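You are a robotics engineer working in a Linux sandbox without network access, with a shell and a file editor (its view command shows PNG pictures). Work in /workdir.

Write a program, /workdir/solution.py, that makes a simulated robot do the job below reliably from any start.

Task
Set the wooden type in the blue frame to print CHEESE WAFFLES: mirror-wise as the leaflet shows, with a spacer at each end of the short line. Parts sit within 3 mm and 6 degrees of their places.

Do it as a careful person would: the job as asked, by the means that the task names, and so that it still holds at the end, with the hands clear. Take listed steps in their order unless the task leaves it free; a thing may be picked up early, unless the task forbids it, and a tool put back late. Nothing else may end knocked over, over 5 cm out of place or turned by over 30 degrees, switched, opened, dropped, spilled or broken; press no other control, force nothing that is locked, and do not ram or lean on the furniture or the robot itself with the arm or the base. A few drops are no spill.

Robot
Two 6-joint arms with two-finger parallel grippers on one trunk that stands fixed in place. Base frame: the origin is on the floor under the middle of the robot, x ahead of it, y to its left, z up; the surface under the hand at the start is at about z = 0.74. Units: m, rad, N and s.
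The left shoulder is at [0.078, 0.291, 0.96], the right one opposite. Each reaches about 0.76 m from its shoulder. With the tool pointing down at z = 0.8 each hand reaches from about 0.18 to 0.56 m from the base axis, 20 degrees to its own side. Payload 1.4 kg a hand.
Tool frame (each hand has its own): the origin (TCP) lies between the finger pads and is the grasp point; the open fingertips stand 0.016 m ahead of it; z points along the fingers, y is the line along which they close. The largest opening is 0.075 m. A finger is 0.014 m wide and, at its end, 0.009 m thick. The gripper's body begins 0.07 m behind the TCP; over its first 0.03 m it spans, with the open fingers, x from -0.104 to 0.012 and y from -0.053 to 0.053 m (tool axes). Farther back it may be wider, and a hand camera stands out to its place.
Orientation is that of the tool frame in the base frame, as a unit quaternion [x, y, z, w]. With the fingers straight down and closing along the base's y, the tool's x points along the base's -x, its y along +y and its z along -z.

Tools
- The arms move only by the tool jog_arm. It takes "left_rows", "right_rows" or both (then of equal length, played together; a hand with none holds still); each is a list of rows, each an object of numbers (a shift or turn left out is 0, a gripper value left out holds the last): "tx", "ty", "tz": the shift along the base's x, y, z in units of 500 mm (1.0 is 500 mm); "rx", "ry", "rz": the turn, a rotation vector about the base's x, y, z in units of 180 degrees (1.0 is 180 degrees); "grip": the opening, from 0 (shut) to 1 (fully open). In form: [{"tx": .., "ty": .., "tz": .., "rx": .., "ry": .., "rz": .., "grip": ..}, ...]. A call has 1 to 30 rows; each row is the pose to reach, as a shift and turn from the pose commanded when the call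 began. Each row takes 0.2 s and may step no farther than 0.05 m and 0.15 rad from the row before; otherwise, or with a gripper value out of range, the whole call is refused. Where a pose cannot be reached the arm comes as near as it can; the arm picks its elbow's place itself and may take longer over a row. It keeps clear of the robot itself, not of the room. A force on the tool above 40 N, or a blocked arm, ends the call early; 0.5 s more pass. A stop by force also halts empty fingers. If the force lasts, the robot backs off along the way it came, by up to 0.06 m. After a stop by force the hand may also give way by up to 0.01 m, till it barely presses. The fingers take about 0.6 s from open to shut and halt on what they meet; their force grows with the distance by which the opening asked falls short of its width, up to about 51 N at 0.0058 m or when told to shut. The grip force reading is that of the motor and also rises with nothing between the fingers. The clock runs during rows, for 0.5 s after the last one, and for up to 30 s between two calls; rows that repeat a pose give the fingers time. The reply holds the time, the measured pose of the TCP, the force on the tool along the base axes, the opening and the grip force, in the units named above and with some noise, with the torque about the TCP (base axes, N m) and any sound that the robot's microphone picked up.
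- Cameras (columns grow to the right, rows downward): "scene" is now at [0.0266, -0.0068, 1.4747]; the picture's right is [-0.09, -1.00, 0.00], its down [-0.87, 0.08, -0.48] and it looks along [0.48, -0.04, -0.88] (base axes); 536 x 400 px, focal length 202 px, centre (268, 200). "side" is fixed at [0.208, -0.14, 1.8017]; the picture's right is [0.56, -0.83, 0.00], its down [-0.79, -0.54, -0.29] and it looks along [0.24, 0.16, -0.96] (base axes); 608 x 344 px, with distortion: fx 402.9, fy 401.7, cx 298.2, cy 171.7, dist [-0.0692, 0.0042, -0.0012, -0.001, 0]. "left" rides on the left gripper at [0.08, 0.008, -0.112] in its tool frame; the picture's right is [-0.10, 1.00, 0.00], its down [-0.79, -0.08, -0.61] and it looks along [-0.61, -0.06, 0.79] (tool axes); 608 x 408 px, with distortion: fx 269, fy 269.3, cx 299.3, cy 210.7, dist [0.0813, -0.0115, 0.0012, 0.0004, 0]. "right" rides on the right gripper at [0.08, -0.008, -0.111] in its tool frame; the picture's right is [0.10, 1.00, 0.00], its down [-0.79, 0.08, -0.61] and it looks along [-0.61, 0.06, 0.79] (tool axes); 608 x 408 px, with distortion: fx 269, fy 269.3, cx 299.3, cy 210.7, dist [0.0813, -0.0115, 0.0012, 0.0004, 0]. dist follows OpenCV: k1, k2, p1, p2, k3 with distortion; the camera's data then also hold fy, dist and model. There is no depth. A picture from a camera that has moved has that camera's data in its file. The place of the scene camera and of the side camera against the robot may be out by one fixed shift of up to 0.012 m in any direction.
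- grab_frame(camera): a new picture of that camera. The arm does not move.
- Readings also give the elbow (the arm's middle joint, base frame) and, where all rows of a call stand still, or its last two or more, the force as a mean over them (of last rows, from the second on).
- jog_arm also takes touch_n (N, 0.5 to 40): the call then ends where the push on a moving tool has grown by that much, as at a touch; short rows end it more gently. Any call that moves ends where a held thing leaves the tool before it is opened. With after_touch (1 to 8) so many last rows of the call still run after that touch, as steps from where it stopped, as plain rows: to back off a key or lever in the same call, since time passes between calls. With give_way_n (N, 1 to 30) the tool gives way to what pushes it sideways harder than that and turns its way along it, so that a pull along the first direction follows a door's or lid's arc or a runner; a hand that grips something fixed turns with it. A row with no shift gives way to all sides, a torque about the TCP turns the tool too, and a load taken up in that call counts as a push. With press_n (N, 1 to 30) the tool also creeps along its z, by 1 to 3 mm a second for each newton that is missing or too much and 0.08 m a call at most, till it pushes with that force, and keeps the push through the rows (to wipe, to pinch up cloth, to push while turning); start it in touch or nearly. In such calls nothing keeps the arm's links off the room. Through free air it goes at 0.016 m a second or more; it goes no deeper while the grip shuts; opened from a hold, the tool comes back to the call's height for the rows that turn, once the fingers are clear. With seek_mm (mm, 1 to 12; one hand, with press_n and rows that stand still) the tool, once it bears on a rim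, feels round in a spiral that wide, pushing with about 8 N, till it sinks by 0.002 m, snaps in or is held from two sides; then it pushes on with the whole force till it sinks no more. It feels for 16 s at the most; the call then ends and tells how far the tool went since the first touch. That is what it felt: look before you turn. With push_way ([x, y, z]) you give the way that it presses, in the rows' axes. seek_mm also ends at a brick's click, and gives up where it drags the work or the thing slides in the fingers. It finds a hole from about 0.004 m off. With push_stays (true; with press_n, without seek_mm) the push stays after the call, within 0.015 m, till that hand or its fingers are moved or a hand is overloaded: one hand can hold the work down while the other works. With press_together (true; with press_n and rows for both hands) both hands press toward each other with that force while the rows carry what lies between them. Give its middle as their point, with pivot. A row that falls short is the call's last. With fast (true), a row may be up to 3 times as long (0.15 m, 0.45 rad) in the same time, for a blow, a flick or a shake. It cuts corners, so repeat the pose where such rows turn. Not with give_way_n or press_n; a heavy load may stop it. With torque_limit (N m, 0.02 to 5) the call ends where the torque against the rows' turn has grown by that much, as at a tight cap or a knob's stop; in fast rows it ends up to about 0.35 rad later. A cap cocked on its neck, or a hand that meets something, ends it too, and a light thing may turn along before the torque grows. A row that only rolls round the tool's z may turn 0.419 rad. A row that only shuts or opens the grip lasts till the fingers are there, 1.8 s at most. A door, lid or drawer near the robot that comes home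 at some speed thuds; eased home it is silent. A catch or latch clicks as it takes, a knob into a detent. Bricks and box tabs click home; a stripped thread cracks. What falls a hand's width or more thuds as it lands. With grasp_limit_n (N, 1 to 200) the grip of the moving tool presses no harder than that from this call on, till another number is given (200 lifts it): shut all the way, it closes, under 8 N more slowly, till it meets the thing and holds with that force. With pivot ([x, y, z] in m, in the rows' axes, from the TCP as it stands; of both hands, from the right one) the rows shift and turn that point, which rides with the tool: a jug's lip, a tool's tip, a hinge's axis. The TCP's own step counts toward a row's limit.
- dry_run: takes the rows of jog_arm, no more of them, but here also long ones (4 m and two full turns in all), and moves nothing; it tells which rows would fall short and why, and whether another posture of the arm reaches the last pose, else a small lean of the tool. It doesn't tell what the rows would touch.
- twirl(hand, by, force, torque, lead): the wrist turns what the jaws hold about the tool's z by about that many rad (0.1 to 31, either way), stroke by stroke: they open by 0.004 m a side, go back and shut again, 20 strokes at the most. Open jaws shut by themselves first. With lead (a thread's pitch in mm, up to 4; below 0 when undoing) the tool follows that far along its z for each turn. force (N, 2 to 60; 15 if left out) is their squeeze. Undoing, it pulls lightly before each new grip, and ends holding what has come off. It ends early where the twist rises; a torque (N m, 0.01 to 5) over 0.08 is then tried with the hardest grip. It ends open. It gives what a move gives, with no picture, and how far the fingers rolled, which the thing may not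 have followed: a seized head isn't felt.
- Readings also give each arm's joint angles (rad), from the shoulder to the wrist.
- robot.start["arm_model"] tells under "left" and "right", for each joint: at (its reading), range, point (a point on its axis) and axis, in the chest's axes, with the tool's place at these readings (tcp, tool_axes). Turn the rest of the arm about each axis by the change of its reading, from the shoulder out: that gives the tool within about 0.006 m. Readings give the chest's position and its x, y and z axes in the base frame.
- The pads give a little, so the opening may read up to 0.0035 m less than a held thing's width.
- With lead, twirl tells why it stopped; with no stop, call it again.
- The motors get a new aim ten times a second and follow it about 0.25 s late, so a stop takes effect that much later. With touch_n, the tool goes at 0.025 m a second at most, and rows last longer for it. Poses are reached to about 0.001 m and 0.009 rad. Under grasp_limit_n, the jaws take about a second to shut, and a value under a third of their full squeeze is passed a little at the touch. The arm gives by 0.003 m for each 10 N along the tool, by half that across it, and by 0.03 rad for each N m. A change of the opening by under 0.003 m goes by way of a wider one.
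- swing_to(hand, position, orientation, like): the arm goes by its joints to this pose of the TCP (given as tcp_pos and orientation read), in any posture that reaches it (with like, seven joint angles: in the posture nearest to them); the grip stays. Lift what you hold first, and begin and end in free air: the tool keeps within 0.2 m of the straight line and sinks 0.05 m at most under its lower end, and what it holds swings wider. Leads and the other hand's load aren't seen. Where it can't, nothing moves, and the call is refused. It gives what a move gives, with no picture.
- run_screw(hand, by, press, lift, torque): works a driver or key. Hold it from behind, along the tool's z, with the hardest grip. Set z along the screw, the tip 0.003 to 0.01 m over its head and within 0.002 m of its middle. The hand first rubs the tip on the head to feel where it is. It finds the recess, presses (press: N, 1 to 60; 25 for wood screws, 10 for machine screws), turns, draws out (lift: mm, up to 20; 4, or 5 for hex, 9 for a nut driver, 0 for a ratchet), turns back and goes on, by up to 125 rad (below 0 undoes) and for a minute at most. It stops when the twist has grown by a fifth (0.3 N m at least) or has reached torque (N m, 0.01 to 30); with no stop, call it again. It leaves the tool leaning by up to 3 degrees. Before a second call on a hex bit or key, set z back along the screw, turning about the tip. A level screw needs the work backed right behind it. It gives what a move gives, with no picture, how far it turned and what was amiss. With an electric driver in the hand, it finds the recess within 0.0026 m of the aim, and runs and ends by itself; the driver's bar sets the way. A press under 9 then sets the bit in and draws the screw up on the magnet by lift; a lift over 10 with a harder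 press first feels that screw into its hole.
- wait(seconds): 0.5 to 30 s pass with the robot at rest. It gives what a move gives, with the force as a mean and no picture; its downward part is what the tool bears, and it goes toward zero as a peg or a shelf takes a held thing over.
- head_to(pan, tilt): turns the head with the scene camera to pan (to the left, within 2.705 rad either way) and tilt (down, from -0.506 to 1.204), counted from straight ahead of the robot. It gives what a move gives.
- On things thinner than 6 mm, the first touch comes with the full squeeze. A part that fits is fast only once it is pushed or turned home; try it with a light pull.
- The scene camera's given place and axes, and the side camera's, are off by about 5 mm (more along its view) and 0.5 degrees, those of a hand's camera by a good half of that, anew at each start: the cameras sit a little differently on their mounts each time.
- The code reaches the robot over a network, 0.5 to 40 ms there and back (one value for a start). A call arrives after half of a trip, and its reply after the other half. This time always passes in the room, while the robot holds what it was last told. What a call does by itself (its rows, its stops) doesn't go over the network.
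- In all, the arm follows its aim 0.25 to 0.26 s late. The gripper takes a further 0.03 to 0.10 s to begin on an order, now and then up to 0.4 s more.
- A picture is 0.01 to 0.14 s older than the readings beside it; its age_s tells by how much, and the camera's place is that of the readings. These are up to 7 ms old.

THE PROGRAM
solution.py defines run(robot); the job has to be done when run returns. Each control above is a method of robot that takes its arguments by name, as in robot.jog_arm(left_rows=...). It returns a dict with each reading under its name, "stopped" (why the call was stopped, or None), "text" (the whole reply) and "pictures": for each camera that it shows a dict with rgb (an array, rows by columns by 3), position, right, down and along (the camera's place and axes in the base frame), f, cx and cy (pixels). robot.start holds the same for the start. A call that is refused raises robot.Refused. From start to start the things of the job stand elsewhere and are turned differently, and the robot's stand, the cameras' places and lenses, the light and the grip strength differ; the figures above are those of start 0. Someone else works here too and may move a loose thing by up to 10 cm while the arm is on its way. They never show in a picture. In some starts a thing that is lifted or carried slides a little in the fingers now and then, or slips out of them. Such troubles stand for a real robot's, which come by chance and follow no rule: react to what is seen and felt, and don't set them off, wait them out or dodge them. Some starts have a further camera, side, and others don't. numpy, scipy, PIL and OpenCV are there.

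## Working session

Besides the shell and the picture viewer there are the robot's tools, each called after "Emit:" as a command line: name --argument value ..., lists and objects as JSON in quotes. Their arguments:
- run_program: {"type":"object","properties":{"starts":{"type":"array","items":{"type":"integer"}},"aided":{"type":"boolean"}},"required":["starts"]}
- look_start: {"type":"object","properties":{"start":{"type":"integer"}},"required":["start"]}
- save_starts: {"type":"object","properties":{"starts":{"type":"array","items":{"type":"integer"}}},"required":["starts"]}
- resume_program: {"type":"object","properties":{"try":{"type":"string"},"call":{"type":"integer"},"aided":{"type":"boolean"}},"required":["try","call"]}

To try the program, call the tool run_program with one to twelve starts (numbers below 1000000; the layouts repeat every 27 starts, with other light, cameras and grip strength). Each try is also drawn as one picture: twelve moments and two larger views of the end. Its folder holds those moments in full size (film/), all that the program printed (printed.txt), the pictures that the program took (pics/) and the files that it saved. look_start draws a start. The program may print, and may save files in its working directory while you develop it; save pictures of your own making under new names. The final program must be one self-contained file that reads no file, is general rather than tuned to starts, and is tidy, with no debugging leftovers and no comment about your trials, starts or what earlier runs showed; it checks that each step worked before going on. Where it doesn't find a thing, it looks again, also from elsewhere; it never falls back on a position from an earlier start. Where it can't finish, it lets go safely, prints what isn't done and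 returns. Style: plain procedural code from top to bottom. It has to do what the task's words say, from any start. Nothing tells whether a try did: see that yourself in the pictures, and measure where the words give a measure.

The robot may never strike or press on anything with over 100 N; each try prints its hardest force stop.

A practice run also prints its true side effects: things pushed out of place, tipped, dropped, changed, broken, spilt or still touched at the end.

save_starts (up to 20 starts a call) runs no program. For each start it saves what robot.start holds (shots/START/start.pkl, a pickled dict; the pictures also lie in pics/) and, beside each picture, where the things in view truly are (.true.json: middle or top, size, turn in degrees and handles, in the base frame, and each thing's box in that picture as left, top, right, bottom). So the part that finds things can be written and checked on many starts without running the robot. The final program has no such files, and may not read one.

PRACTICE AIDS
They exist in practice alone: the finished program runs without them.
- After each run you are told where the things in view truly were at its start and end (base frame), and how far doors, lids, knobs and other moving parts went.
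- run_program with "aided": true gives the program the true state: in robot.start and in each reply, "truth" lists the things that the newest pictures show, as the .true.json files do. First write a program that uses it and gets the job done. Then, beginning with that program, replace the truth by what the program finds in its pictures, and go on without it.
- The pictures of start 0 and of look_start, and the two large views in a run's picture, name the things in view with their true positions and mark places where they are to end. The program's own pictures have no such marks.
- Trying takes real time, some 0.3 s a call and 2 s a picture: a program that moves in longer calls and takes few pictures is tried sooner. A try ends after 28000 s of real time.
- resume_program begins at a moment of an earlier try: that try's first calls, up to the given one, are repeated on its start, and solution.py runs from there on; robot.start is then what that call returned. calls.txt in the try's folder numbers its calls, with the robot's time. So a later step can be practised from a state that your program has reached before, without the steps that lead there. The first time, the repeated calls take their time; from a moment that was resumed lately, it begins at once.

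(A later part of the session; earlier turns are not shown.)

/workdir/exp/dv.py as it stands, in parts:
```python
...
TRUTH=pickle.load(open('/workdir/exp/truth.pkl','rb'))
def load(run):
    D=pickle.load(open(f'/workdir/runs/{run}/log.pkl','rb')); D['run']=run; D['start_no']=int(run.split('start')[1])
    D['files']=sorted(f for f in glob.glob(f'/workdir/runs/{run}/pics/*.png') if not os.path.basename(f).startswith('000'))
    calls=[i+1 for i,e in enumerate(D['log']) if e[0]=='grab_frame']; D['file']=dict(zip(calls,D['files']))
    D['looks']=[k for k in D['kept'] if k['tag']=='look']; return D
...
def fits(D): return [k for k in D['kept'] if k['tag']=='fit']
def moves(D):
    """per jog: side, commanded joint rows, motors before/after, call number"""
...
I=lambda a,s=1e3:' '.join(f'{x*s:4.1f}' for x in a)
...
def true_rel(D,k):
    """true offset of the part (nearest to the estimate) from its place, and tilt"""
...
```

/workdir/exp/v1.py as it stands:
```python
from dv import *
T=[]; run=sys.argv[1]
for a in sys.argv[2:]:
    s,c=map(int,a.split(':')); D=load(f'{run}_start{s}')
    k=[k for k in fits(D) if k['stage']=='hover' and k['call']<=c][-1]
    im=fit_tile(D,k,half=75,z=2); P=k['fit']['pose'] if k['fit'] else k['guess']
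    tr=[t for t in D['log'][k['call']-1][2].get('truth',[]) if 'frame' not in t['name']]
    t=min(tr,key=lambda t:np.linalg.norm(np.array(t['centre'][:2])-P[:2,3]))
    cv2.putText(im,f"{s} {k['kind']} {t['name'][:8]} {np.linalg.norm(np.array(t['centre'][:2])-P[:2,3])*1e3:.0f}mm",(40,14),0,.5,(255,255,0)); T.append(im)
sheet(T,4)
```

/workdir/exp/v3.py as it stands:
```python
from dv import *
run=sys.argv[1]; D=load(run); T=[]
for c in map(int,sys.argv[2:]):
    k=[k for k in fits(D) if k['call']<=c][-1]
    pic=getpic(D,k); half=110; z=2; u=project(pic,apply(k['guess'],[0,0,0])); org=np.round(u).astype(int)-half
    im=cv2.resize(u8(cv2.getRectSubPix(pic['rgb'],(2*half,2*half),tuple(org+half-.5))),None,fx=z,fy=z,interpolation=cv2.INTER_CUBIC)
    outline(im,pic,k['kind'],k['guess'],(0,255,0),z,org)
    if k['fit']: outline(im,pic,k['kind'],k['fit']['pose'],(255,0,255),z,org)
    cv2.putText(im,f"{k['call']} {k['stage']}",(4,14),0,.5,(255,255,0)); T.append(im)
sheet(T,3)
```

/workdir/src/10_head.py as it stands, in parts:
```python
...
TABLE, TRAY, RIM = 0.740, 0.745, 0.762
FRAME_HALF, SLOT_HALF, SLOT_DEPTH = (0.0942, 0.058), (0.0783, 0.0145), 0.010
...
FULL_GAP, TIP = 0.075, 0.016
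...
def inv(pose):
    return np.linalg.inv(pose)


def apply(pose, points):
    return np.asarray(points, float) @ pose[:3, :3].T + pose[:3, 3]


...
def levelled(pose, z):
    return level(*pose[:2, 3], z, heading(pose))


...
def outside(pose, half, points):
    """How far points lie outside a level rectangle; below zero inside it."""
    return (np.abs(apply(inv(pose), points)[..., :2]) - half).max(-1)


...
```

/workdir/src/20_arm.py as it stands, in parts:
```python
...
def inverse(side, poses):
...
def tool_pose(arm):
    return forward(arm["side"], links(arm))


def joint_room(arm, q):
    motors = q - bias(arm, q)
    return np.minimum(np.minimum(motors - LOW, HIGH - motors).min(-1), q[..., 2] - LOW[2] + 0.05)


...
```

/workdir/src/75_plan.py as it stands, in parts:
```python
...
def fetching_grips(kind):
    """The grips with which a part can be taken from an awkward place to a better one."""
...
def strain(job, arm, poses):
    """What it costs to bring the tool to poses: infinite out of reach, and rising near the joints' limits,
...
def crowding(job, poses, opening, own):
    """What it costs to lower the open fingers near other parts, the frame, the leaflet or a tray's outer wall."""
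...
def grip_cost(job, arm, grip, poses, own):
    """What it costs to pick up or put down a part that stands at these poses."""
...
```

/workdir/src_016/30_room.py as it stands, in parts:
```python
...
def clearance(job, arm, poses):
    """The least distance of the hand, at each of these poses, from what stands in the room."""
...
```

```bash
cd /workdir/exp; cat > z8.py <<'E'
from dv import *
# true part vs believed part while held over the slot (frame axes), and what the held fit said
rows=[]
for run in sorted(glob.glob(f'/workdir/runs/{sys.argv[1]}_*')):
    D=load(os.path.basename(run))
    for k in fits(D):
        if k['stage']!='held': continue
        rel,tilt=true_rel(D,k); h=np.array((0,0,.0117 if k['kind']!='_' else .01))
        est=apply(inv(k['frame']@k['place']['pose'])@k['guess'],h)-h
        f=apply(inv(k['frame']@k['place']['pose'])@k['fit']['pose'],h)-h if k['fit'] else est*np.nan
        rows.append((D['start_no'],k['call'],k['kind']=='_',*(rel-est)*1e3,*(f-est)*1e3,k['fit']['explained'] if k['fit'] else -1,tilt))
R=np.array(rows,float); np.save('z8.npy',R)
print(len(R),'mean',np.nanmean(R[:,3:9],0),'sd',np.nanstd(R[:,3:9],0))
print('true-fit sd',np.nanstd(R[:,3:6]-R[:,6:9],0), 'good only',np.nanstd((R[:,3:6]-R[:,6:9])[R[:,9]>.8],0),np.nanstd((R[:,3:6])[R[:,9]>.8],0))
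for r in R[np.argsort(-np.abs(R[:,3]))[:14]]: print(r.round(1))
print(np.percentile(R[:,9],[2,5,10,25,50]))
E
python3 z8.py 017
```

```text
185 mean [ 0.43 -0.28  0.49 -0.58  0.19 -1.33] sd [1.66 0.68 1.67 1.89 0.6  1.71]
true-fit sd [2.35 0.82 1.91] good only [2.5  0.81 1.79] [1.69 0.61 1.42]
[ 69.  315.    1.    6.   -1.5   4.6   2.6  -0.7   2.2   0.9  16. ]
[ 69.  507.    0.    5.5  -0.7  -0.8  -1.5  -0.7  -2.2   1.   15. ]
[ 69.  702.    0.    4.9  -0.6  -1.4  -0.1  -0.2  -1.3   0.9  16. ]
[ 66.  530.    0.    4.1   0.   -0.2   0.9   0.1   0.2   0.9  16. ]
[ 69.  663.    0.    3.9  -1.3   0.5  -1.5   0.5  -2.9   0.9  15. ]
[ 69.  891.    0.    3.9  -0.7   0.2  -1.9   0.6  -2.8   0.9  17. ]
[ 91.  574.    0.    3.5   0.   -0.3   0.4   0.3  -0.8   0.9  16. ]
[ 64.  239.    0.    3.2   0.1   0.1  -0.4   0.4  -1.6   0.8  17. ]
[ 29.  289.    1.    3.1  -1.6   4.9   2.8  -0.   -1.7   0.3  16. ]
[ 58.  371.    0.    3.1   0.   -0.2  -0.3   0.1  -0.9   0.9  17. ]
[ 29.  298.    1.    3.1   1.3   5.3   4.5  -0.7  -1.8   0.   16. ]
[ 64.  351.    0.   -3.1  -0.2  -1.8  -5.7   0.7  -4.    0.9  16. ]
[ 69.  274.    0.    3.1  -0.8   2.6  -0.3  -0.4   0.5   0.9  16. ]
[ 52.  228.    0.    3.   -0.6   1.6   1.7  -0.4   2.3   0.5  15. ]
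[0.33 0.67 0.73 0.82 0.89]
```

```bash
cd /workdir; grep -n -B14 -A14 "left the tool" runs/017_start59/notes.txt | cut -c1-160; cat runs/017_start59/printed.txt | tail -20; ls runs | wc -l; grep -c PLAN runs/01[3-7]*/notes.txt | awk -F: '{s+=$2} END{print s}'
```

```text
112-[237 432s]    edge -5.9 -4.3 5.6
113-[238 434s]    edge -7.3 -2.3 -7.1
114-[239 436s]    edge -7.1 -0.0 -8.3
115-[240 439s]    edge -7.3 0.2 -9.7
116-[241 441s]    edge -7.2 -0.5 -9.7
117-[242 444s]    edge 4.1 -1.6 -9.0
118-[243 445s]    edge 3.2 -1.4 -8.9
119-[247 450s]   in place E 0.95 -1.0 0.2
120-[247 450s] PLAN _ right True 1.0288 [17.  0.] 0.8006 [ 0.2839 -0.1953]
121-[250 459s]   pinpoint 1.0 [ -0.   2.  -2. -40.]
122-[251 462s]    settle [  3.3   1.9   0.4   1.  -17.7   2.3]
123-[252 463s]    settle [-4.6 -1.3 -0.7 -4.6 10.9  2.9]
124-[253 464s]    settle [-1.9  0.1 -0.4 -2.2  6.3  2.9]
125-[254 466s]    settle [-0.4  0.1  0.6  0.   2.1 -0.1]
126:[256 469s] STOPPED jog_arm stopped in row 1 (right hand): the held thing left the tool; the commanded pose is now the measured one
127-[260 474s]   gripped 51.2 [  2.4   1.5 -55.4   5.3  -8.2  -0.1]
128-[260 474s] BADGRIP
129-[262 476s] PLAN _ right False 1.8662 [0. 0.] 0.1 [ 0.2834 -0.1938]
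130-[264 483s]   pinpoint 0.93 [ 1.  5. -2. 80.]
131-[265 486s]    settle [-0.2  3.9 -0.1  2.9 -1.4  1.8]
132-[266 487s]    settle [-1.5 -1.1 -0.7 -2.5  1.2  1.2]
133-[267 489s]    settle [ 1.2  1.2 -0.7  4.9  2.1 -3.2]
134-[270 494s]   gripped 9.6 [ 2.1  1.7 -1.   6.5 -2.9 -2.2]
135-[274 504s]   put [-3.3  0.2 -2.7 -3.5  1.8  2.5] [ 0.4476 -0.0015  0.74  ]
136-[277 508s] PLAN _ left True 0.4155 [0. 0.] 0.3615 [ 0.451  -0.0016]
137-[280 516s]   pinpoint 0.82 [ 4. -1. -2. -0.]
138-[281 519s]    settle [-2.8  2.6 -7.4 11.3 -6.1  2.7]
139-[282 521s]    settle [-2.8  3.2 -7.7 12.1 -5.2  3.3]
140-[283 522s]    settle [-3.4  3.7 -8.5 14.  -3.   1.3]
Both lines are set.
69
782
```

```bash
cd /workdir/exp; cat > z9.py <<'E'
from dv import *
import re
# grips that ended high: lowest fingertip height over the table, and where that finger is against the trays
for run in sorted(glob.glob(f'/workdir/runs/{sys.argv[1]}_*')):
    D=load(os.path.basename(run)); M={m['call']:m for m in moves(D)}; H=[k for k in fits(D) if k['stage']=='hover' and k['fit']]
    for m in re.finditer(r'\[(\d+) \d+s\] +gripped (\S+) \[(.*)\]',open(run+'/notes.txt').read()):
        c=int(m[1]); miss=np.array(m[3].split(),float)
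        if miss[2]>-3.2 or miss[2]<-30: continue
        k=[k for k in H if k['call']<c][-1]; cs=[i for i in range(k['call'],c+1) if i in M and M[i]['gap']>.033]
        mv=M[cs[-1]]; arm=dict(k['arm'],motors=mv['q1']); T=tool_pose(arm)
        tips=apply(T,[(x,s*(mv['gap']/2+.001),TIP) for s in (1,-1) for x in (-.006,.005)])
        o=np.min([outside(*t,tips) for t in k['job']['trays']],0); f=outside(k['job']['frame'],FRAME_HALF,tips)
        print(os.path.basename(run)[9:],c,k['kind'],m[2],'miss',miss[:3],'open',round(mv['gap']*1e3),'tips z',I(tips[:,2]-TABLE),'| tray',I(o),'| frame',round(f.min()*1e3),'F',mv['force'][2],'dz',round((k['fit']['pose'][2,3]-k['guess'][2,3])*1e3),k['guess'][2,3])
E
python3 z9.py 017
```

```text
29 402 F 27.6 miss [ 0.5 -0.3 -5.8] open 54 tips z 15.3 18.6 23.7 27.0 | tray 111.8 103.0 141.5 135.8 | frame 31 F 3.7 dz 0 0.74
29 466 E 20.9 miss [-1.2  1.4 -4.1] open 45 tips z 10.6 10.6 10.6 10.7 | tray 71.8 72.7 25.2 26.1 | frame 120 F 0.9 dz -5 0.74
45 265 _ 50.7 miss [-1.7  0.1 -9.6] open 51 tips z 25.5 27.1 25.4 27.0 | tray -20.2 -30.7  4.0  6.7 | frame 45 F 6.8 dz -2 0.745
45 287 _ 27.0 miss [ 1.1  2.1 -3.5] open 43 tips z 15.7 19.1  9.1 12.5 | tray 57.2 61.8 18.4 22.9 | frame 89 F 0.2 dz -2 0.74
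45 378 F 26.8 miss [ 2.  -0.2 -3.2] open 51 tips z 15.9 16.0 16.0 16.1 | tray -57.5 -65.4 -67.6 -75.2 | frame 116 F -1.0 dz -3 0.745
52 141 H 21.0 miss [-6.8 -3.4 -4.6] open 48 tips z 19.4 19.3  3.9  3.8 | tray 78.1 67.3 70.2 59.4 | frame 36 F 0.4 dz -3 0.74
52 454 L 50.8 miss [-2.3  0.1 -7. ] open 51 tips z 26.6 19.7 26.6 19.7 | tray 99.9 96.3 52.2 48.5 | frame 49 F 2.5 dz 4 0.74
59 285 _ 50.9 miss [-2.2  2.2 -7.5] open 51 tips z 18.9 18.8 18.6 18.6 | tray 131.8 139.6 121.8 114.0 | frame 51 F 2.9 dz -2 0.74
59 321 W 22.5 miss [ 1.2 -0.7 -4.2] open 48 tips z  3.8  3.9 20.1 20.2 | tray 17.0 18.9 63.6 65.5 | frame 126 F -1.2 dz -2 0.74
64 326 W 27.6 miss [-3.7  1.4 -6.2] open 57 tips z 27.2 18.8 15.1  6.7 | tray 178.1 174.8 135.7 132.3 | frame 168 F 0.6 dz -4 0.74
66 442 A 21.1 miss [ 0.7 -1.4 -3.9] open 50 tips z 13.3  6.4 13.4  6.6 | tray 70.3 64.4 107.9 102.0 | frame 59 F -0.8 dz -3 0.74
70 258 _ 52.6 miss [ 4.6 -1.9 -7.1] open 53 tips z 11.5 14.8 20.5 23.8 | tray  8.4 11.5 58.8 62.0 | frame 80 F 12.0 dz -2 0.74
70 264 _ 52.4 miss [ 4.1 -1.  -7.5] open 52 tips z 11.4 11.6 20.9 21.1 | tray  5.1  7.9 56.9 59.7 | frame 81 F 18.8 dz -2 0.74
70 271 _ 52.3 miss [ 2.6 -2.  -7.1] open 52 tips z 10.9 11.0 19.9 20.1 | tray  4.3  7.1 55.9 58.8 | frame 80 F 15.4 dz -2 0.74
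70 283 _ 26.9 miss [ 2.3 -2.3 -7.1] open 52 tips z 12.1 15.6 20.7 24.2 | tray  5.9  9.0 56.4 59.5 | frame 78 F 0.0 dz -2 0.74Traceback (most recent call last):
  File "/workdir/exp/z9.py", line 10, in <module>
    mv=M[cs[-1]]; arm=dict(k['arm'],motors=mv['q1']); T=tool_pose(arm)
         ~~^^^^
IndexError: list index out of range
```

```bash
cd /workdir/exp; python3 v1.py 017 59:280 59:290 45:262 45:270 52:450 52:458 29:399 64:323; sed -n 136,156p ../runs/017_start59/notes.txt | cut -c1-150; grep -A16 "^\[25[5-9].*PLAN" ../runs/017_start45/notes.txt | cut -c1-150;  grep -A16 "^\[44[5-9].*PLAN" ../runs/017_start52/notes.txt | cut -c1-150
```

```text
[277 508s] PLAN _ left True 0.4155 [0. 0.] 0.3615 [ 0.451  -0.0016]
[280 516s]   pinpoint 0.82 [ 4. -1. -2. -0.]
[281 519s]    settle [-2.8  2.6 -7.4 11.3 -6.1  2.7]
[282 521s]    settle [-2.8  3.2 -7.7 12.1 -5.2  3.3]
[283 522s]    settle [-3.4  3.7 -8.5 14.  -3.   1.3]
[285 526s]   blocked [-2.2  2.2 -7.5 11.6 -2.8  1.3]
[285 526s]   gripped 50.9 [-2.2  2.2 -7.5 11.6 -2.8  1.3]
[285 526s] BADGRIP
[287 528s] PLAN _ left True 0.7986 [-8.  0.] 0.4121 [ 0.4552 -0.003 ]
[289 534s]   pinpoint 0.87 [ 1.  3. -2. -0.]
[290 536s]    settle [-2.1 -0.6 -1.8 -4.6 16.   3.3]
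[291 538s]    settle [  1.6  -2.2   2.3 -10.9  -1.5  -4.8]
[292 539s]    settle [-3.1  2.7 -2.7  7.3 11.8 -1.3]
[293 540s]    settle [ 0.1  0.4  0.   0.2  2.  -1.3]
[296 544s]   gripped 26.7 [ 0.3  0.7 -0.5 -0.3  1.9 -0.3]
[300 550s]   held 0.69 [ -0.4   0.1   0.9   7.4  61.6 -11.4]
[300 550s]   frame [ 0.5 -1.3 -0.3 -4.3  3.7 -2.9]
[301 554s]    edge 2.8 -4.5 6.9
[302 556s]    edge 1.2 -3.9 -9.4
[303 558s]    edge 2.2 0.1 -10.3
[304 562s]    edge 0.8 1.1 -10.1
[447 836s] PLAN L left False 2.2034 [-39.   0.] 0.476 [ 0.2267 -0.0862]
[450 844s]   pinpoint 0.91 [-3.  3.  2.  7.]
[452 851s]    settle [-2.6  0.7 -3.8  8.3  5.   5.1]
[453 852s]    settle [-2.1 -0.1 -2.2  5.7  4.   0.4]
[454 854s]   blocked [-2.3  0.1 -7.   2.4  1.9 -0.4]
[454 854s]   gripped 50.8 [-2.3  0.1 -7.   2.4  1.9 -0.4]
[454 854s] BADGRIP
[456 856s] PLAN L right False 2.6735 [17. -9.] 1.0644 [ 0.2239 -0.0824]
[459 865s]   pinpoint 0.96 [ 0.  0. -4.  8.]
[460 867s]    settle [ 3.3  1.7 -0.1  3.1 -3.  -5.6]
[461 868s]    settle [-2.9  0.4 -1.2 -6.4  8.2  6. ]
[462 870s]    settle [ 1.   0.8 -1.6 -0.5 -0.3  1.8]
[465 875s]   gripped 21.0 [ 0.7  0.4 -2.1 -1.1 -1.1  1.9]
[469 883s]   put [-3.  -2.3 -0.2 -4.7  3.8  5.2] [0.3018 0.0431 0.745 ]
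[472 886s] PLAN L right True 0.0315 [0. 0.] 0.0315 [0.3049 0.0455]
[474 890s]   pinpoint 0.93 [  2.   3.  -1. -19.]
[475 892s]    settle [ -4.1  -3.7  -4.  -11.8  13.1   0.8]
```

View /workdir/view/a.png

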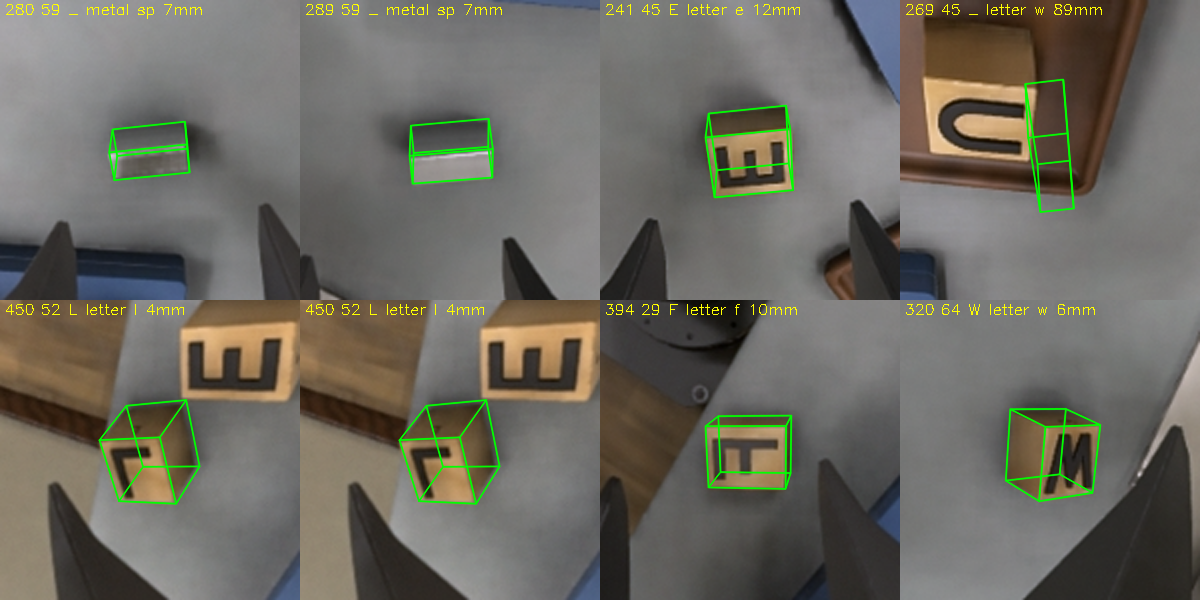

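```bash
cd /workdir/exp; awk -F'[][ ]' '$2>=256 && $2<=300' ../runs/017_start45/notes.txt | cut -c1-150; sed -n 4p ../runs/017_start45/notes.txt; cat z5.py; python3 z5.py 017 59:278:292; python3 v3.py 017_start45 263 269 272 283; grep -h "pinpoint" ../runs/017*/notes.txt | grep -v '\.[0-9][0-9] \[' | head -3
```

```text
[256 478s]    edge 2.4 -0.3 -11.8
[257 480s]    edge 0.4 0.6 -12.2
[261 484s]   in place E 0.93 -1.0 0.2
[261 484s] PLAN _ left True 1.1667 [9. 0.] 0.574 [0.4467 0.2096]
[263 492s]   pinpoint 0.63 [ -3.  -2.  -2. 240.]
[264 495s]    settle [-1.3  2.6 -1.4  2.5  7.5  2.5]
[265 496s]   blocked [-1.7  0.1 -9.6 -0.   3.1  2.1]
[265 496s]   gripped 50.7 [-1.7  0.1 -9.6 -0.   3.1  2.1]
[265 496s] BADGRIP
[267 499s] PLAN _ left False 2.2018 [-32.   0.] 0.485 [0.4442 0.2076]
[269 507s]   pinpoint 0.31 [  14.   -8.   -2. -320.]
[269 507s] not seen _ [0.4442 0.2076 0.745 ]
[275 519s] map O0.94 W0.95 E0.94 U0.92 F0.94
[275 519s] PLAN _ right False 3.6862 [17.  9.] 0.9644 [ 0.2204 -0.1285]
[278 528s]   pinpoint 0.96 [ -1.   3.  -2. -40.]
[279 531s]    settle [-1.7  1.5 -3.1  1.8  2.3 -3.3]
[280 532s]    settle [ 0.1  0.2 -1.3 -1.9  4.9 -4.8]
[281 534s]    settle [ 1.4  2.3 -2.5  7.6 -2.1  1.9]
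[282 535s]    settle [ 1.   2.  -2.5  6.7 -1.3  1.9]
[283 536s]    settle [ 1.   2.  -2.5  6.7 -1.3  1.9]
[287 540s]   gripped 27.0 [ 1.1  2.1 -3.5  9.4 -3.4  1.8]
[291 549s]   put [ 0.8 -0.1  3.7  4.5 -5.8  2.4] [ 0.3213 -0.1512  0.745 ]
[294 553s] PLAN _ left True 0.5263 [-16.   0.] 0.4918 [ 0.3203 -0.1513]
[297 560s]   pinpoint 0.87 [ 3. -4. -2. -0.]
[298 563s]    settle [ 1.   0.1 -1.7  3.7 -2.8  0.4]
[299 565s]    settle [ 1.3 -2.2  0.   0.   1.1 -1.1]
[300 566s]    settle [ 1.9 -2.2  4.9 -7.4 -6.6 -2.3]
[72 126s] map L0.83 H0.93 S0.93 P0.93 _0.94 F0.94 L0.95 O0.96 _0.92 F0.95 U0.94 W0.93 A0.96 E0.95 C0.94 E0.94 E0.93 _0.82 S0.95 E0.95
from dv import *
for a in sys.argv[2:]:
    s,c0,c1=map(int,a.split(':')); D=load(f'{sys.argv[1]}_start{s}')
    k=[k for k in fits(D) if k['stage']=='held' and k['call']<=c0+1][-1]; arm=dict(k['arm']); held=inv(tool_pose(arm))@k['guess']
    print(s,'frame',k['frame'][:2,3]*1e3,np.degrees(heading(k['frame'])).round(),'held',untwist(inv(held))[:3]*1e3,'offset',I(arm['offset']))
    for m in moves(D):
        if c0<=m['call']<=c1:
            take_readings(arm,D['log'][m['call']-1][2]); P=inv(k['frame']@k['place']['pose'])@tool_pose(arm)@held
            print(' ',m['call'],'q',I(m['q1'],1),'| cmd-q',I(m['cmd'][-1]-m['q1']),'| F',I(m['force']@k['frame'][:3,:3],1),'| part',I(P[:3,3]),I(np.degrees(untwist(P)[3:]),1))
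59 frame [322.59  -1.49] -56.0 held [-2.91 -0.   30.16] offset -19.6 -1.3  9.7 -28.5 -49.6 -53.9
  278 q  0.0 -1.0  2.0  1.4  0.0  0.0 | cmd-q -58.1 -8.9 16.6 15.8 -28.1 -30.8 | F  1.6  0.2  4.7 | part -284.2 27.7 303.0 21.8 -37.2 57.5
  279 q -0.7  1.0  0.9  1.2  0.1  1.7 | cmd-q -21.9 -10.0 74.8 -76.5 -8.2 -0.6 | F -12.5 -3.1 -0.9 | part 134.0 87.6 50.0  0.2 -1.3 -79.6
  281 q -0.7  1.1  1.0  1.1  0.1  1.7 | cmd-q -18.4 11.1 74.7 -68.1 -28.6 -26.3 | F -1.7 -0.5  2.9 | part 132.2 89.3 10.1 -0.0 -0.4 -79.6
  282 q -0.7  1.1  1.0  1.1  0.1  1.7 | cmd-q -17.4 -29.2 76.7 -68.1 -28.6 -25.3 | F -5.9 -0.5 -1.3 | part 132.7 88.9 10.4  0.1 -0.5 -79.6
  283 q -0.7  1.1  1.0  1.1  0.1  1.7 | cmd-q -17.4 -29.2 79.7 -68.1 -28.6 -23.3 | F -5.9 -0.3 -1.2 | part 133.6 89.1 11.1  0.2 -0.6 -79.5
  284 q -0.7  1.1  1.0  1.1  0.1  1.7 | cmd-q -17.4 -27.2 72.7 -66.1 -28.6 -23.3 | F  6.9  3.3  0.8 | part 132.2 88.8  9.6 -0.0 -0.4 -79.5
  285 q -0.7  1.1  1.0  1.1  0.1  1.7 | cmd-q -17.4 20.4 56.9 -56.9 -26.6 -23.3 | F  0.3  1.5  2.9 | part 131.6 89.0 -6.8  0.2 -0.4 -79.5
  286 q -0.7  1.1  1.0  1.1  0.1  1.7 | cmd-q -15.4 20.4 56.9 -54.9 -26.6 -23.3 | F  0.5  1.0  2.1 | part 132.5 88.2 -6.8  0.3 -0.5 -79.6
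  287 q -0.7  1.0  0.9  1.2  0.1  1.7 | cmd-q -8.8 -43.9 32.8 -26.9 -26.8 -23.3 | F -0.0 -0.2 -2.4 | part 129.2 88.1 39.5 -0.5  0.4 -79.6
  288 q -0.6  1.0  0.9  1.2 -0.1 -1.4 | cmd-q 13.2 -29.5 21.0 -18.6  4.5 -12.6 | F  3.9  0.4 -1.6 | part 141.2 85.6 48.8  6.8 -9.0 100.5
  290 q -0.6  1.1  1.0  1.1 -0.1 -1.3 | cmd-q 10.3 27.1 29.9 -30.0 27.8  7.2 | F -1.6 -2.0  2.2 | part 128.9 84.7  5.7  7.1 -6.7 100.2
  291 q -0.6  1.1  1.0  1.1 -0.1 -1.4 | cmd-q  0.7 22.5 25.1 -35.7 28.0 -10.6 | F -3.5 -0.9  1.9 | part 125.0 82.2 -15.4  7.4 -5.5 100.6
  292 q -0.6  1.1  1.0  1.1 -0.1 -1.4 | cmd-q -0.3 -3.1  8.8 -18.0 24.2 11.1 | F -4.8 -1.8 -0.8 | part 132.3 83.4 -10.4  6.3 -6.5 100.5
[119 218s]   pinpoint 0.9 [-1.  2. -4. 19.]
[88 159s]   pinpoint 0.9 [ 4. -2. -2. -0.]
[201 378s]   pinpoint 0.9 [ 1. -0. -5. 11.]
```

View /workdir/view/a.png

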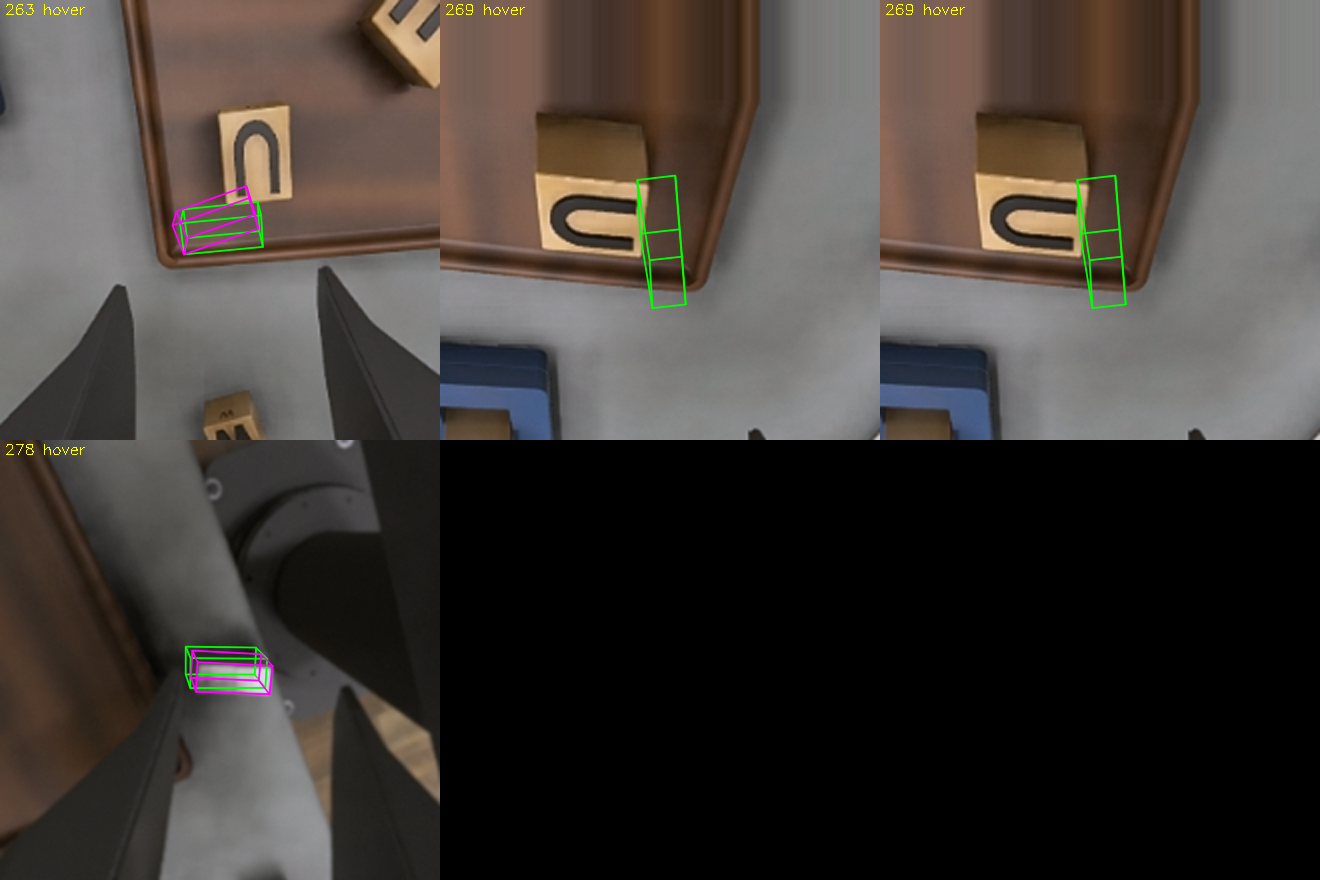

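```bash
cd /workdir/exp; cat > z10.py <<'E'
from dv import *
import re
out=[]
for run in sorted(glob.glob('/workdir/runs/01[67]_*')):
    D=load(os.path.basename(run)); N={int(m[1]):float(m[2]) for m in re.finditer(r'\[(\d+) \d+s\] +pinpoint (\S+) \[',open(run+'/notes.txt').read()) if m[2]!='None'}
    for k in fits(D):
        if k['stage']=='hover' and k['kind']=='_' and k['call'] in N:
            tr=[t for t in D['log'][k['call']-1][2].get('truth',[]) if 'spacer' in t['name']]
            d=min([np.linalg.norm(np.array(t['centre'][:2])-k['guess'][:2,3]) for t in tr],default=1)
            out.append((d<.022,N[k['call']],os.path.basename(run),k['call']))
print('real',sorted(o[1] for o in out if o[0])); print('false',sorted(o[1] for o in out if not o[0])); print([o for o in out if o[0] and o[1]<.75])
E
python3 z10.py
cat > z11.py <<'E'
from dv import *
D=load('017_start70'); k=[k for k in fits(D) if k['call']==255][0]
job=dict(k['job']); arms={}
for l in D['looks']:
    if l['call']<256: arms[l['arm']['name']]=l['arm']
job['arms']=[arms['left'],arms['right']]; job['failed']=[]
part=dict(kind='_',pose=levelled(k['fit']['pose'],TABLE),doubt=0,score=1); job['parts'].append(part)
grips=fetching_grips('_'); yaws = np.arange(-4, 5) * 0.175
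st = list(itertools.product(range(4), (0.3, 0, -0.2, -0.4, -0.55, -0.68, -0.78, -0.86, -0.93), yaws,(0, -0.16, 0.16, -0.32, 0.32)))
tools=part['pose']@np.array([g['tool'] for g in grips]); arm=arms['right']
c=strain(job,arm,tools)+[g['cost'] for g in grips]
for i in np.argsort(c)[:25]:
    g=grips[i]; q=inverse(-1,tools[i]); print(np.round(st[i],2) if i<len(st) else i,'tot',round(g['cost']+grip_cost(job,arm,g,part['pose'][None],part)[0],2),'grip',round(g['cost'],2),'clear',round(clearance(job,arm,tools[i])*1e3),round(clearance(job,arm,part['pose']@g['hover'])*1e3),'room',round(joint_room(arm,q),2),'crowd',crowding(job,tools[i][None],g['opening'],part))
print(job['trays'])
print([t for t in TRUTH[16] if 'spacer' in t['name']])
E
python3 z11.py
```

```text
real [0.65, 0.65, 0.66, 0.72, 0.72, 0.73, 0.73, 0.74, 0.75, 0.75, 0.75, 0.76, 0.77, 0.77, 0.78, 0.78, 0.78, 0.78, 0.79, 0.81, 0.81, 0.81, 0.81, 0.82, 0.83, 0.83, 0.83, 0.83, 0.84, 0.84, 0.85, 0.85, 0.85, 0.85, 0.86, 0.86, 0.86, 0.86, 0.87, 0.87, 0.87, 0.87, 0.87, 0.89, 0.89, 0.89, 0.89, 0.9, 0.9, 0.9, 0.91, 0.91, 0.91, 0.92, 0.92, 0.92, 0.92, 0.93, 0.93, 0.94, 0.94, 0.96, 0.96, 0.96, 0.97, 0.98, 0.98, 0.98, 0.98, 0.99, 0.99, 0.99, 1.0]
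false [0.0, 0.31, 0.5, 0.5, 0.54, 0.54, 0.56, 0.57, 0.58, 0.58, 0.59, 0.6, 0.6, 0.6, 0.6, 0.61, 0.63, 0.63, 0.65, 0.67, 0.68, 0.68, 0.69, 0.7, 0.7, 0.7, 0.71, 0.71, 0.72, 0.73, 0.73, 0.74, 0.75, 0.76, 0.78, 0.79, 0.79, 0.8, 0.8, 0.8, 0.82, 0.83, 0.85, 0.85, 0.86]
[(True, 0.65, '016_start108', 264), (True, 0.66, '016_start108', 273), (True, 0.65, '016_start32', 70), (True, 0.72, '016_start32', 280), (True, 0.72, '016_start43', 72), (True, 0.74, '016_start49', 247), (True, 0.73, '017_start29', 280), (True, 0.73, '017_start63', 278)]
[2.   0.3  0.   0.16] tot 3.07 grip 0.96 clear 2 7 room 0.63 crowd [1.5]
[2.   0.   0.   0.16] tot 3.09 grip 0.56 clear -1 -1 room 0.48 crowd [1.5]
[ 2.    0.3  -0.18  0.16] tot 3.34 grip 1.18 clear 1 1 room 0.58 crowd [1.5]
[ 2.    0.3  -0.18  0.  ] tot inf grip 0.77 clear -2 -14 room 0.46 crowd [1.5]
[2.   0.3  0.18 0.16] tot 3.61 grip 1.5 clear 2 7 room 0.67 crowd [1.5]
[2.   0.   0.   0.32] tot 3.94 grip 2.37 clear 11 15 room 0.62 crowd [1.5]
[ 2.    0.   -0.18  0.16] tot 4.1 grip 1.03 clear -3 -3 room 0.46 crowd [1.5]
[ 0.    0.3  -0.35  0.  ] tot inf grip 1.49 clear -2 -18 room 0.37 crowd [1.5]
[ 2.    0.3  -0.35  0.  ] tot inf grip 1.49 clear -2 -23 room 0.4 crowd [1.5]
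[ 2.   -0.2   0.    0.32] tot 4.28 grip 2.61 clear 9 9 room 0.56 crowd [1.5]
[ 2.    0.   -0.18  0.  ] tot inf grip 0.47 clear -6 -18 room 0.32 crowd [1.5]
[ 0.    0.   -0.18  0.  ] tot inf grip 0.47 clear -6 -30 room 0.26 crowd [1.5]
[ 0.   -0.4  -0.18 -0.32] tot 4.44 grip 2.48 clear 10 10 room 0.15 crowd [1.5]
[ 2.    0.   -0.18  0.32] tot 4.46 grip 2.91 clear 11 14 room 0.61 crowd [1.5]
[0. 0. 0. 0.] tot inf grip 0.0 clear -8 -39 room 0.23 crowd [1.5]
[ 0.   -0.4  -0.35 -0.32] tot 4.57 grip 3.07 clear 13 13 room 0.27 crowd [1.5]
[ 0.   -0.2  -0.18 -0.32] tot 4.59 grip 2.75 clear 6 6 room 0.36 crowd [1.5]
[2.  0.3 0.  0. ] tot 4.65 grip 0.3 clear -8 -8 room 0.52 crowd [1.5]
[ 0.    0.3   0.   -0.16] tot inf grip 0.96 clear -5 -35 room 0.38 crowd [1.5]
[ 2.   -0.4   0.    0.16] tot inf grip 0.98 clear -5 -13 room 0.37 crowd [1.5]
[ 0.   -0.55 -0.35 -0.32] tot 4.71 grip 2.75 clear 12 12 room 0.1 crowd [1.5]
[ 0.    0.   -0.35 -0.16] tot 4.75 grip 1.75 clear -3 -3 room 0.43 crowd [1.5]
[ 2.   -0.4   0.    0.32] tot 4.76 grip 2.73 clear 3 3 room 0.49 crowd [1.5]
[ 2.   -0.2  -0.18  0.32] tot 4.76 grip 3.23 clear 11 11 room 0.56 crowd [1.5]
[ 2.    0.3  -0.18  0.32] tot 4.85 grip 2.72 clear 1 18 room 0.72 crowd [1.5]
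[(array([[ 1.  , -0.01,  0.  ,  0.36],
       [ 0.01,  1.  ,  0.  , -0.34],
       [ 0.  ,  0.  ,  1.  ,  0.74],
       [ 0.  ,  0.  ,  0.  ,  1.  ]]), array([0.1 , 0.09])), (array([[ 1.  , -0.01,  0.  ,  0.35],
       [ 0.01,  1.  ,  0.  ,  0.13],
       [ 0.  ,  0.  ,  1.  ,  0.74],
       [ 0.  ,  0.  ,  0.  ,  1.  ]]), array([0.1 , 0.09]))]
[{'name': 'metal spacer', 'centre': [0.224, -0.309, 0.75], 'size': [0.011, 0.028, 0.02], 'yaw': -73.0, 'tilt': 0, 'foot_top_z': [0.74, 0.76]}, {'name': 'metal spacer', 'centre': [0.508, 0.138, 0.75], 'size': [0.011, 0.028, 0.02], 'yaw': 125.0, 'tilt': 0, 'foot_top_z': [0.74, 0.76], 'box': [326, 209, 341, 230]}]
```

```bash
cd /workdir; cp -r src src_017; cat exp/ed.py; grep -n "def pick" -A12 src/80_handle.py; grep -c "NOT SEATED" runs/017*/notes.txt; python3 - <<'E'
import re,glob
n=0;m=0
for f in glob.glob('/workdir/runs/017*/notes.txt'):
    if '69' in f: continue
    L=open(f).read().split('PLAN')
    for b in L[:-1]:
        c=b.count('in place'); e='edge' in b
        n+=c>0; m+=c>1
        if c>1: print(f[-12:],re.findall(r'\[\d+ \d+s\] +in place.*',b))
print(n,m)
import pickle,numpy as np
tot=0
for f in glob.glob('/workdir/runs/017*/log.pkl'):
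    K=pickle.load(open(f,'rb'))['kept']
    for a,b in zip(K,K[1:]):
        if a.get('stage')=='seated' and b['tag']=='look' and a['frame'] is a['job']['frame']: tot+=1
print(tot)
E
```

```text
import glob
def sub(a,b,n=1):
    fs=[f for f in glob.glob('/workdir/src/*.py') if a in open(f).read()]
    assert len(fs)==1,(len(fs),a); s=open(fs[0]).read(); assert n==0 or s.count(a)==1,(s.count(a),a); open(fs[0],'w').write(s.replace(a,b))
def redefine(name,text):
    import re
    for f in glob.glob('/workdir/src/*.py'):
        s=open(f).read(); m=re.search(r'^def '+name+r'\(.*?\n(?=\n\n|\Z)',s,re.S|re.M)
        if m:
            rest=s[m.end():]
            open(f,'w').write(s[:m.start()]+(text.strip('\n')+'\n'+rest if text else rest.lstrip('\n'))); return
    raise KeyError(name)
92:def pick(robot, job, plan):
93-    """Takes up the planned part and returns its pose in the tool's axes, or None."""
94-    arm, grip, part = plan["arm"], plan["grip"], plan["part"]
95-    pose = close_look(robot, job, plan)
96-    if pose is None or grip["flat"] and not go_straight(robot, arm, pose @ grip["hover"]):
97-        return None
98-    tool, opening = pose @ grip["tool"], widest_opening(job, grip, pose, part)
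99-    shut = close_on(robot, arm, tool, opening)
100-    note("  gripped", arm["gap"] * 1e3, (step(tool, tool_pose(arm)) * 1e3).round(1))
101-    square = -0.0026 < arm["gap"] - grip["width"] < 0
102-    aslant = 0 <= arm["gap"] - grip["width"] < grip["opening"] - grip["width"] - SPARE_GAP + 0.002
103-    if not (shut and (square or aslant and not plan["direct"])):
104-        note("BADGRIP")
runs/017_start29/notes.txt:0
runs/017_start45/notes.txt:0
runs/017_start52/notes.txt:0
runs/017_start58/notes.txt:0
runs/017_start59/notes.txt:0
runs/017_start63/notes.txt:0
runs/017_start64/notes.txt:0
runs/017_start66/notes.txt:0
runs/017_start69/notes.txt:13
runs/017_start70/notes.txt:0
runs/017_start76/notes.txt:0
runs/017_start91/notes.txt:0
147 0
1
```

```bash
cd /workdir/exp; awk -F'[][ ]' '$2>=390 && $2<=408' ../runs/017_start29/notes.txt | cut -c1-150;  awk -F'[][ ]' '$2>=316 && $2<=334' ../runs/017_start64/notes.txt | cut -c1-150; python3 z5.py 017 29:395:402 64:321:326 | cut -c1-150; python3 - <<'E'
import re,glob,numpy as np
S=[]
for f in glob.glob('/workdir/runs/017*/notes.txt'):
    for m in re.finditer(r'gripped \S+ \[(.*)\]',open(f).read()):
        v=np.array(m[1].split(),float); S.append(np.abs(v[:3]).max())
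S=np.array(S); print(len(S),[(t,(S>t).mean().round(3)) for t in (2,2.5,3,3.5,4,5)])
E
```

```text
[391 738s]   in place F 0.96 -0.4 0.2
[391 738s] PLAN F left False 2.4761 [17. -9.] 0.9644 [ 0.2323 -0.0346]
[394 747s]   pinpoint 0.95 [ -2.  -2.  -2. -17.]
[395 749s]    settle [ 0.7 -0.6 -0.1 -4.6  2.3  2.8]
[396 750s]    settle [ 1.3 -1.2 -6.3 -4.1  1.1  2.4]
[397 751s]    settle [ 0.4 -0.2 -6.  -4.7 -0.4  1.1]
[398 752s]    settle [ 0.8 -0.8 -5.8 -6.6 -1.6  1.2]
[402 758s]   gripped 27.6 [ 0.5 -0.3 -5.8 -5.1 -0.7  1.1]
[406 765s]   put [ 1.  -1.1  0.8 -9.6  2.8  5. ] [0.3009 0.1455 0.745 ]
[318 571s]   in place _ 0.9 0.1 -0.1
[318 571s] PLAN W left False 8.9678 [-49.  12.] 2.4563 [0.6986 0.0307]
[320 575s]   pinpoint 0.91 [  1.  -3.  -6. -17.]
[322 582s]    settle [-1.1  0.8 -1.9  5.3  3.6  3.8]
[323 583s]    settle [-0.8  0.3 -1.1  2.2  0.   2. ]
[326 587s]   gripped 27.6 [-3.7  1.4 -6.2  7.6 13.6  2. ]
[330 595s]   put [ 2.4 -2.5 -1.8 -1.6  1.1  2.4] [0.3918 0.0923 0.745 ]
[333 600s] PLAN W right True 0.196 [-16.   0.] 0.196 [0.3894 0.0948]
29 frame [340.92 -34.49] -90.0 held [ 2.12  0.   29.43] offset 31.6 -7.4  7.2 -69.7 14.9  1.7
  395 q -1.1  1.0  1.1  1.3  0.2 -0.1 | cmd-q -2.6 25.5 11.3 -13.2 -11.5 12.2 | F -0.5  0.3  3.2 | part 241.9 -129.1 302.6 33.1 34.0 -85.4
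  396 q -1.1  1.1  1.2  1.2  0.2 -0.1 | cmd-q  9.8 41.1  6.0 -24.8 20.6  1.6 | F -1.7 -2.0  6.2 | part 241.9 -129.1 302.6 33.1 34.0 -85.4
  397 q -1.1  1.1  1.1  1.2  0.2 -0.1 | cmd-q  7.8 39.6 -7.7 -39.9 19.6  0.6 | F -3.0 -4.0  6.4 | part 241.9 -129.1 303.0 33.2 34.1 -85.4
  398 q -1.1  1.1  1.1  1.2  0.2 -0.1 | cmd-q  7.8 43.9 18.0 -38.9 19.6  0.6 | F  4.8  1.9  8.4 | part 241.9 -129.1 303.0 33.2 34.1 -85.4
  399 q -1.1  1.1  1.1  1.2  0.2 -0.1 | cmd-q  7.8 42.9 20.0 -47.9 19.6  0.6 | F -2.9 -2.3  8.1 | part 241.9 -129.1 303.0 33.2 34.1 -85.4
  400 q -1.1  1.1  1.1  1.2  0.2 -0.1 | cmd-q  0.6  7.1 -1.6 -14.7  1.9 -0.4 | F -0.8 -1.3  3.7 | part 241.9 -129.1 303.0 33.2 34.1 -85.4
  401 q -1.1  1.1  1.1  1.2  0.2 -0.1 | cmd-q  0.6  9.1 -1.6 -9.7  1.9  0.6 | F -1.8 -0.3  2.3 | part 241.9 -129.1 303.0 33.2 34.1 -85.4
  402 q -1.1  1.1  1.1  1.2  0.2 -0.1 | cmd-q  0.6  9.1 -1.6 -9.7  1.9  0.6 | F -1.6 -1.5  1.3 | part 241.9 -129.1 303.0 33.2 34.1 -85.4
64 frame [446.82 -87.7 ] -96.0 held [-9.23 -0.   30.09] offset -2.7 10.5 -3.8 19.4 -37.0 -18.2
  321 q -0.4  1.2  0.7  0.2  0.3  0.5 | cmd-q  5.8 -51.1 46.4 -38.8 11.6 -22.2 | F  3.6 14.1 -2.2 | part -72.0 217.1 43.2 22.3 -19.9 45.3
  322 q -0.4  1.4  0.6  0.3  0.3  0.5 | cmd-q -11.8 20.6 10.4 -6.4 -18.5 -18.5 | F -5.6 -14.9  3.0 | part -64.1 228.1  6.9 22.5 -20.4 45.4
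  323 q -0.4  1.4  0.5  0.2  0.3  0.5 | cmd-q -1.4 15.6 22.2 -45.6 -14.5 -2.0 | F -3.5 -15.4  3.2 | part -65.0 227.8 -10.9 22.4 -20.1 45.6
  324 q -0.4  1.4  0.5  0.2  0.3  0.5 | cmd-q -1.4 -7.2 32.2 -23.0 -0.9 -2.0 | F  0.4  0.6  0.6 | part -64.3 230.6 -5.7 23.0 -20.5 45.5
  325 q -0.4  1.4  0.5  0.2  0.3  0.5 | cmd-q -1.4 -7.2 30.2 -18.0 -0.9 -2.0 | F -1.9 -5.5  1.4 | part -64.1 231.1 -5.5 23.1 -20.6 45.5
  326 q -0.4  1.4  0.5  0.2  0.3  0.5 | cmd-q -1.4 -7.2 30.2 -18.0 -0.9 -2.0 | F -1.9 -5.3  0.7 | part -64.1 231.1 -5.5 23.1 -20.6 45.5
276 [(2, np.float64(0.21)), (2.5, np.float64(0.138)), (3, np.float64(0.112)), (3.5, np.float64(0.098)), (4, np.float64(0.091)), (5, np.float64(0.062))]
```

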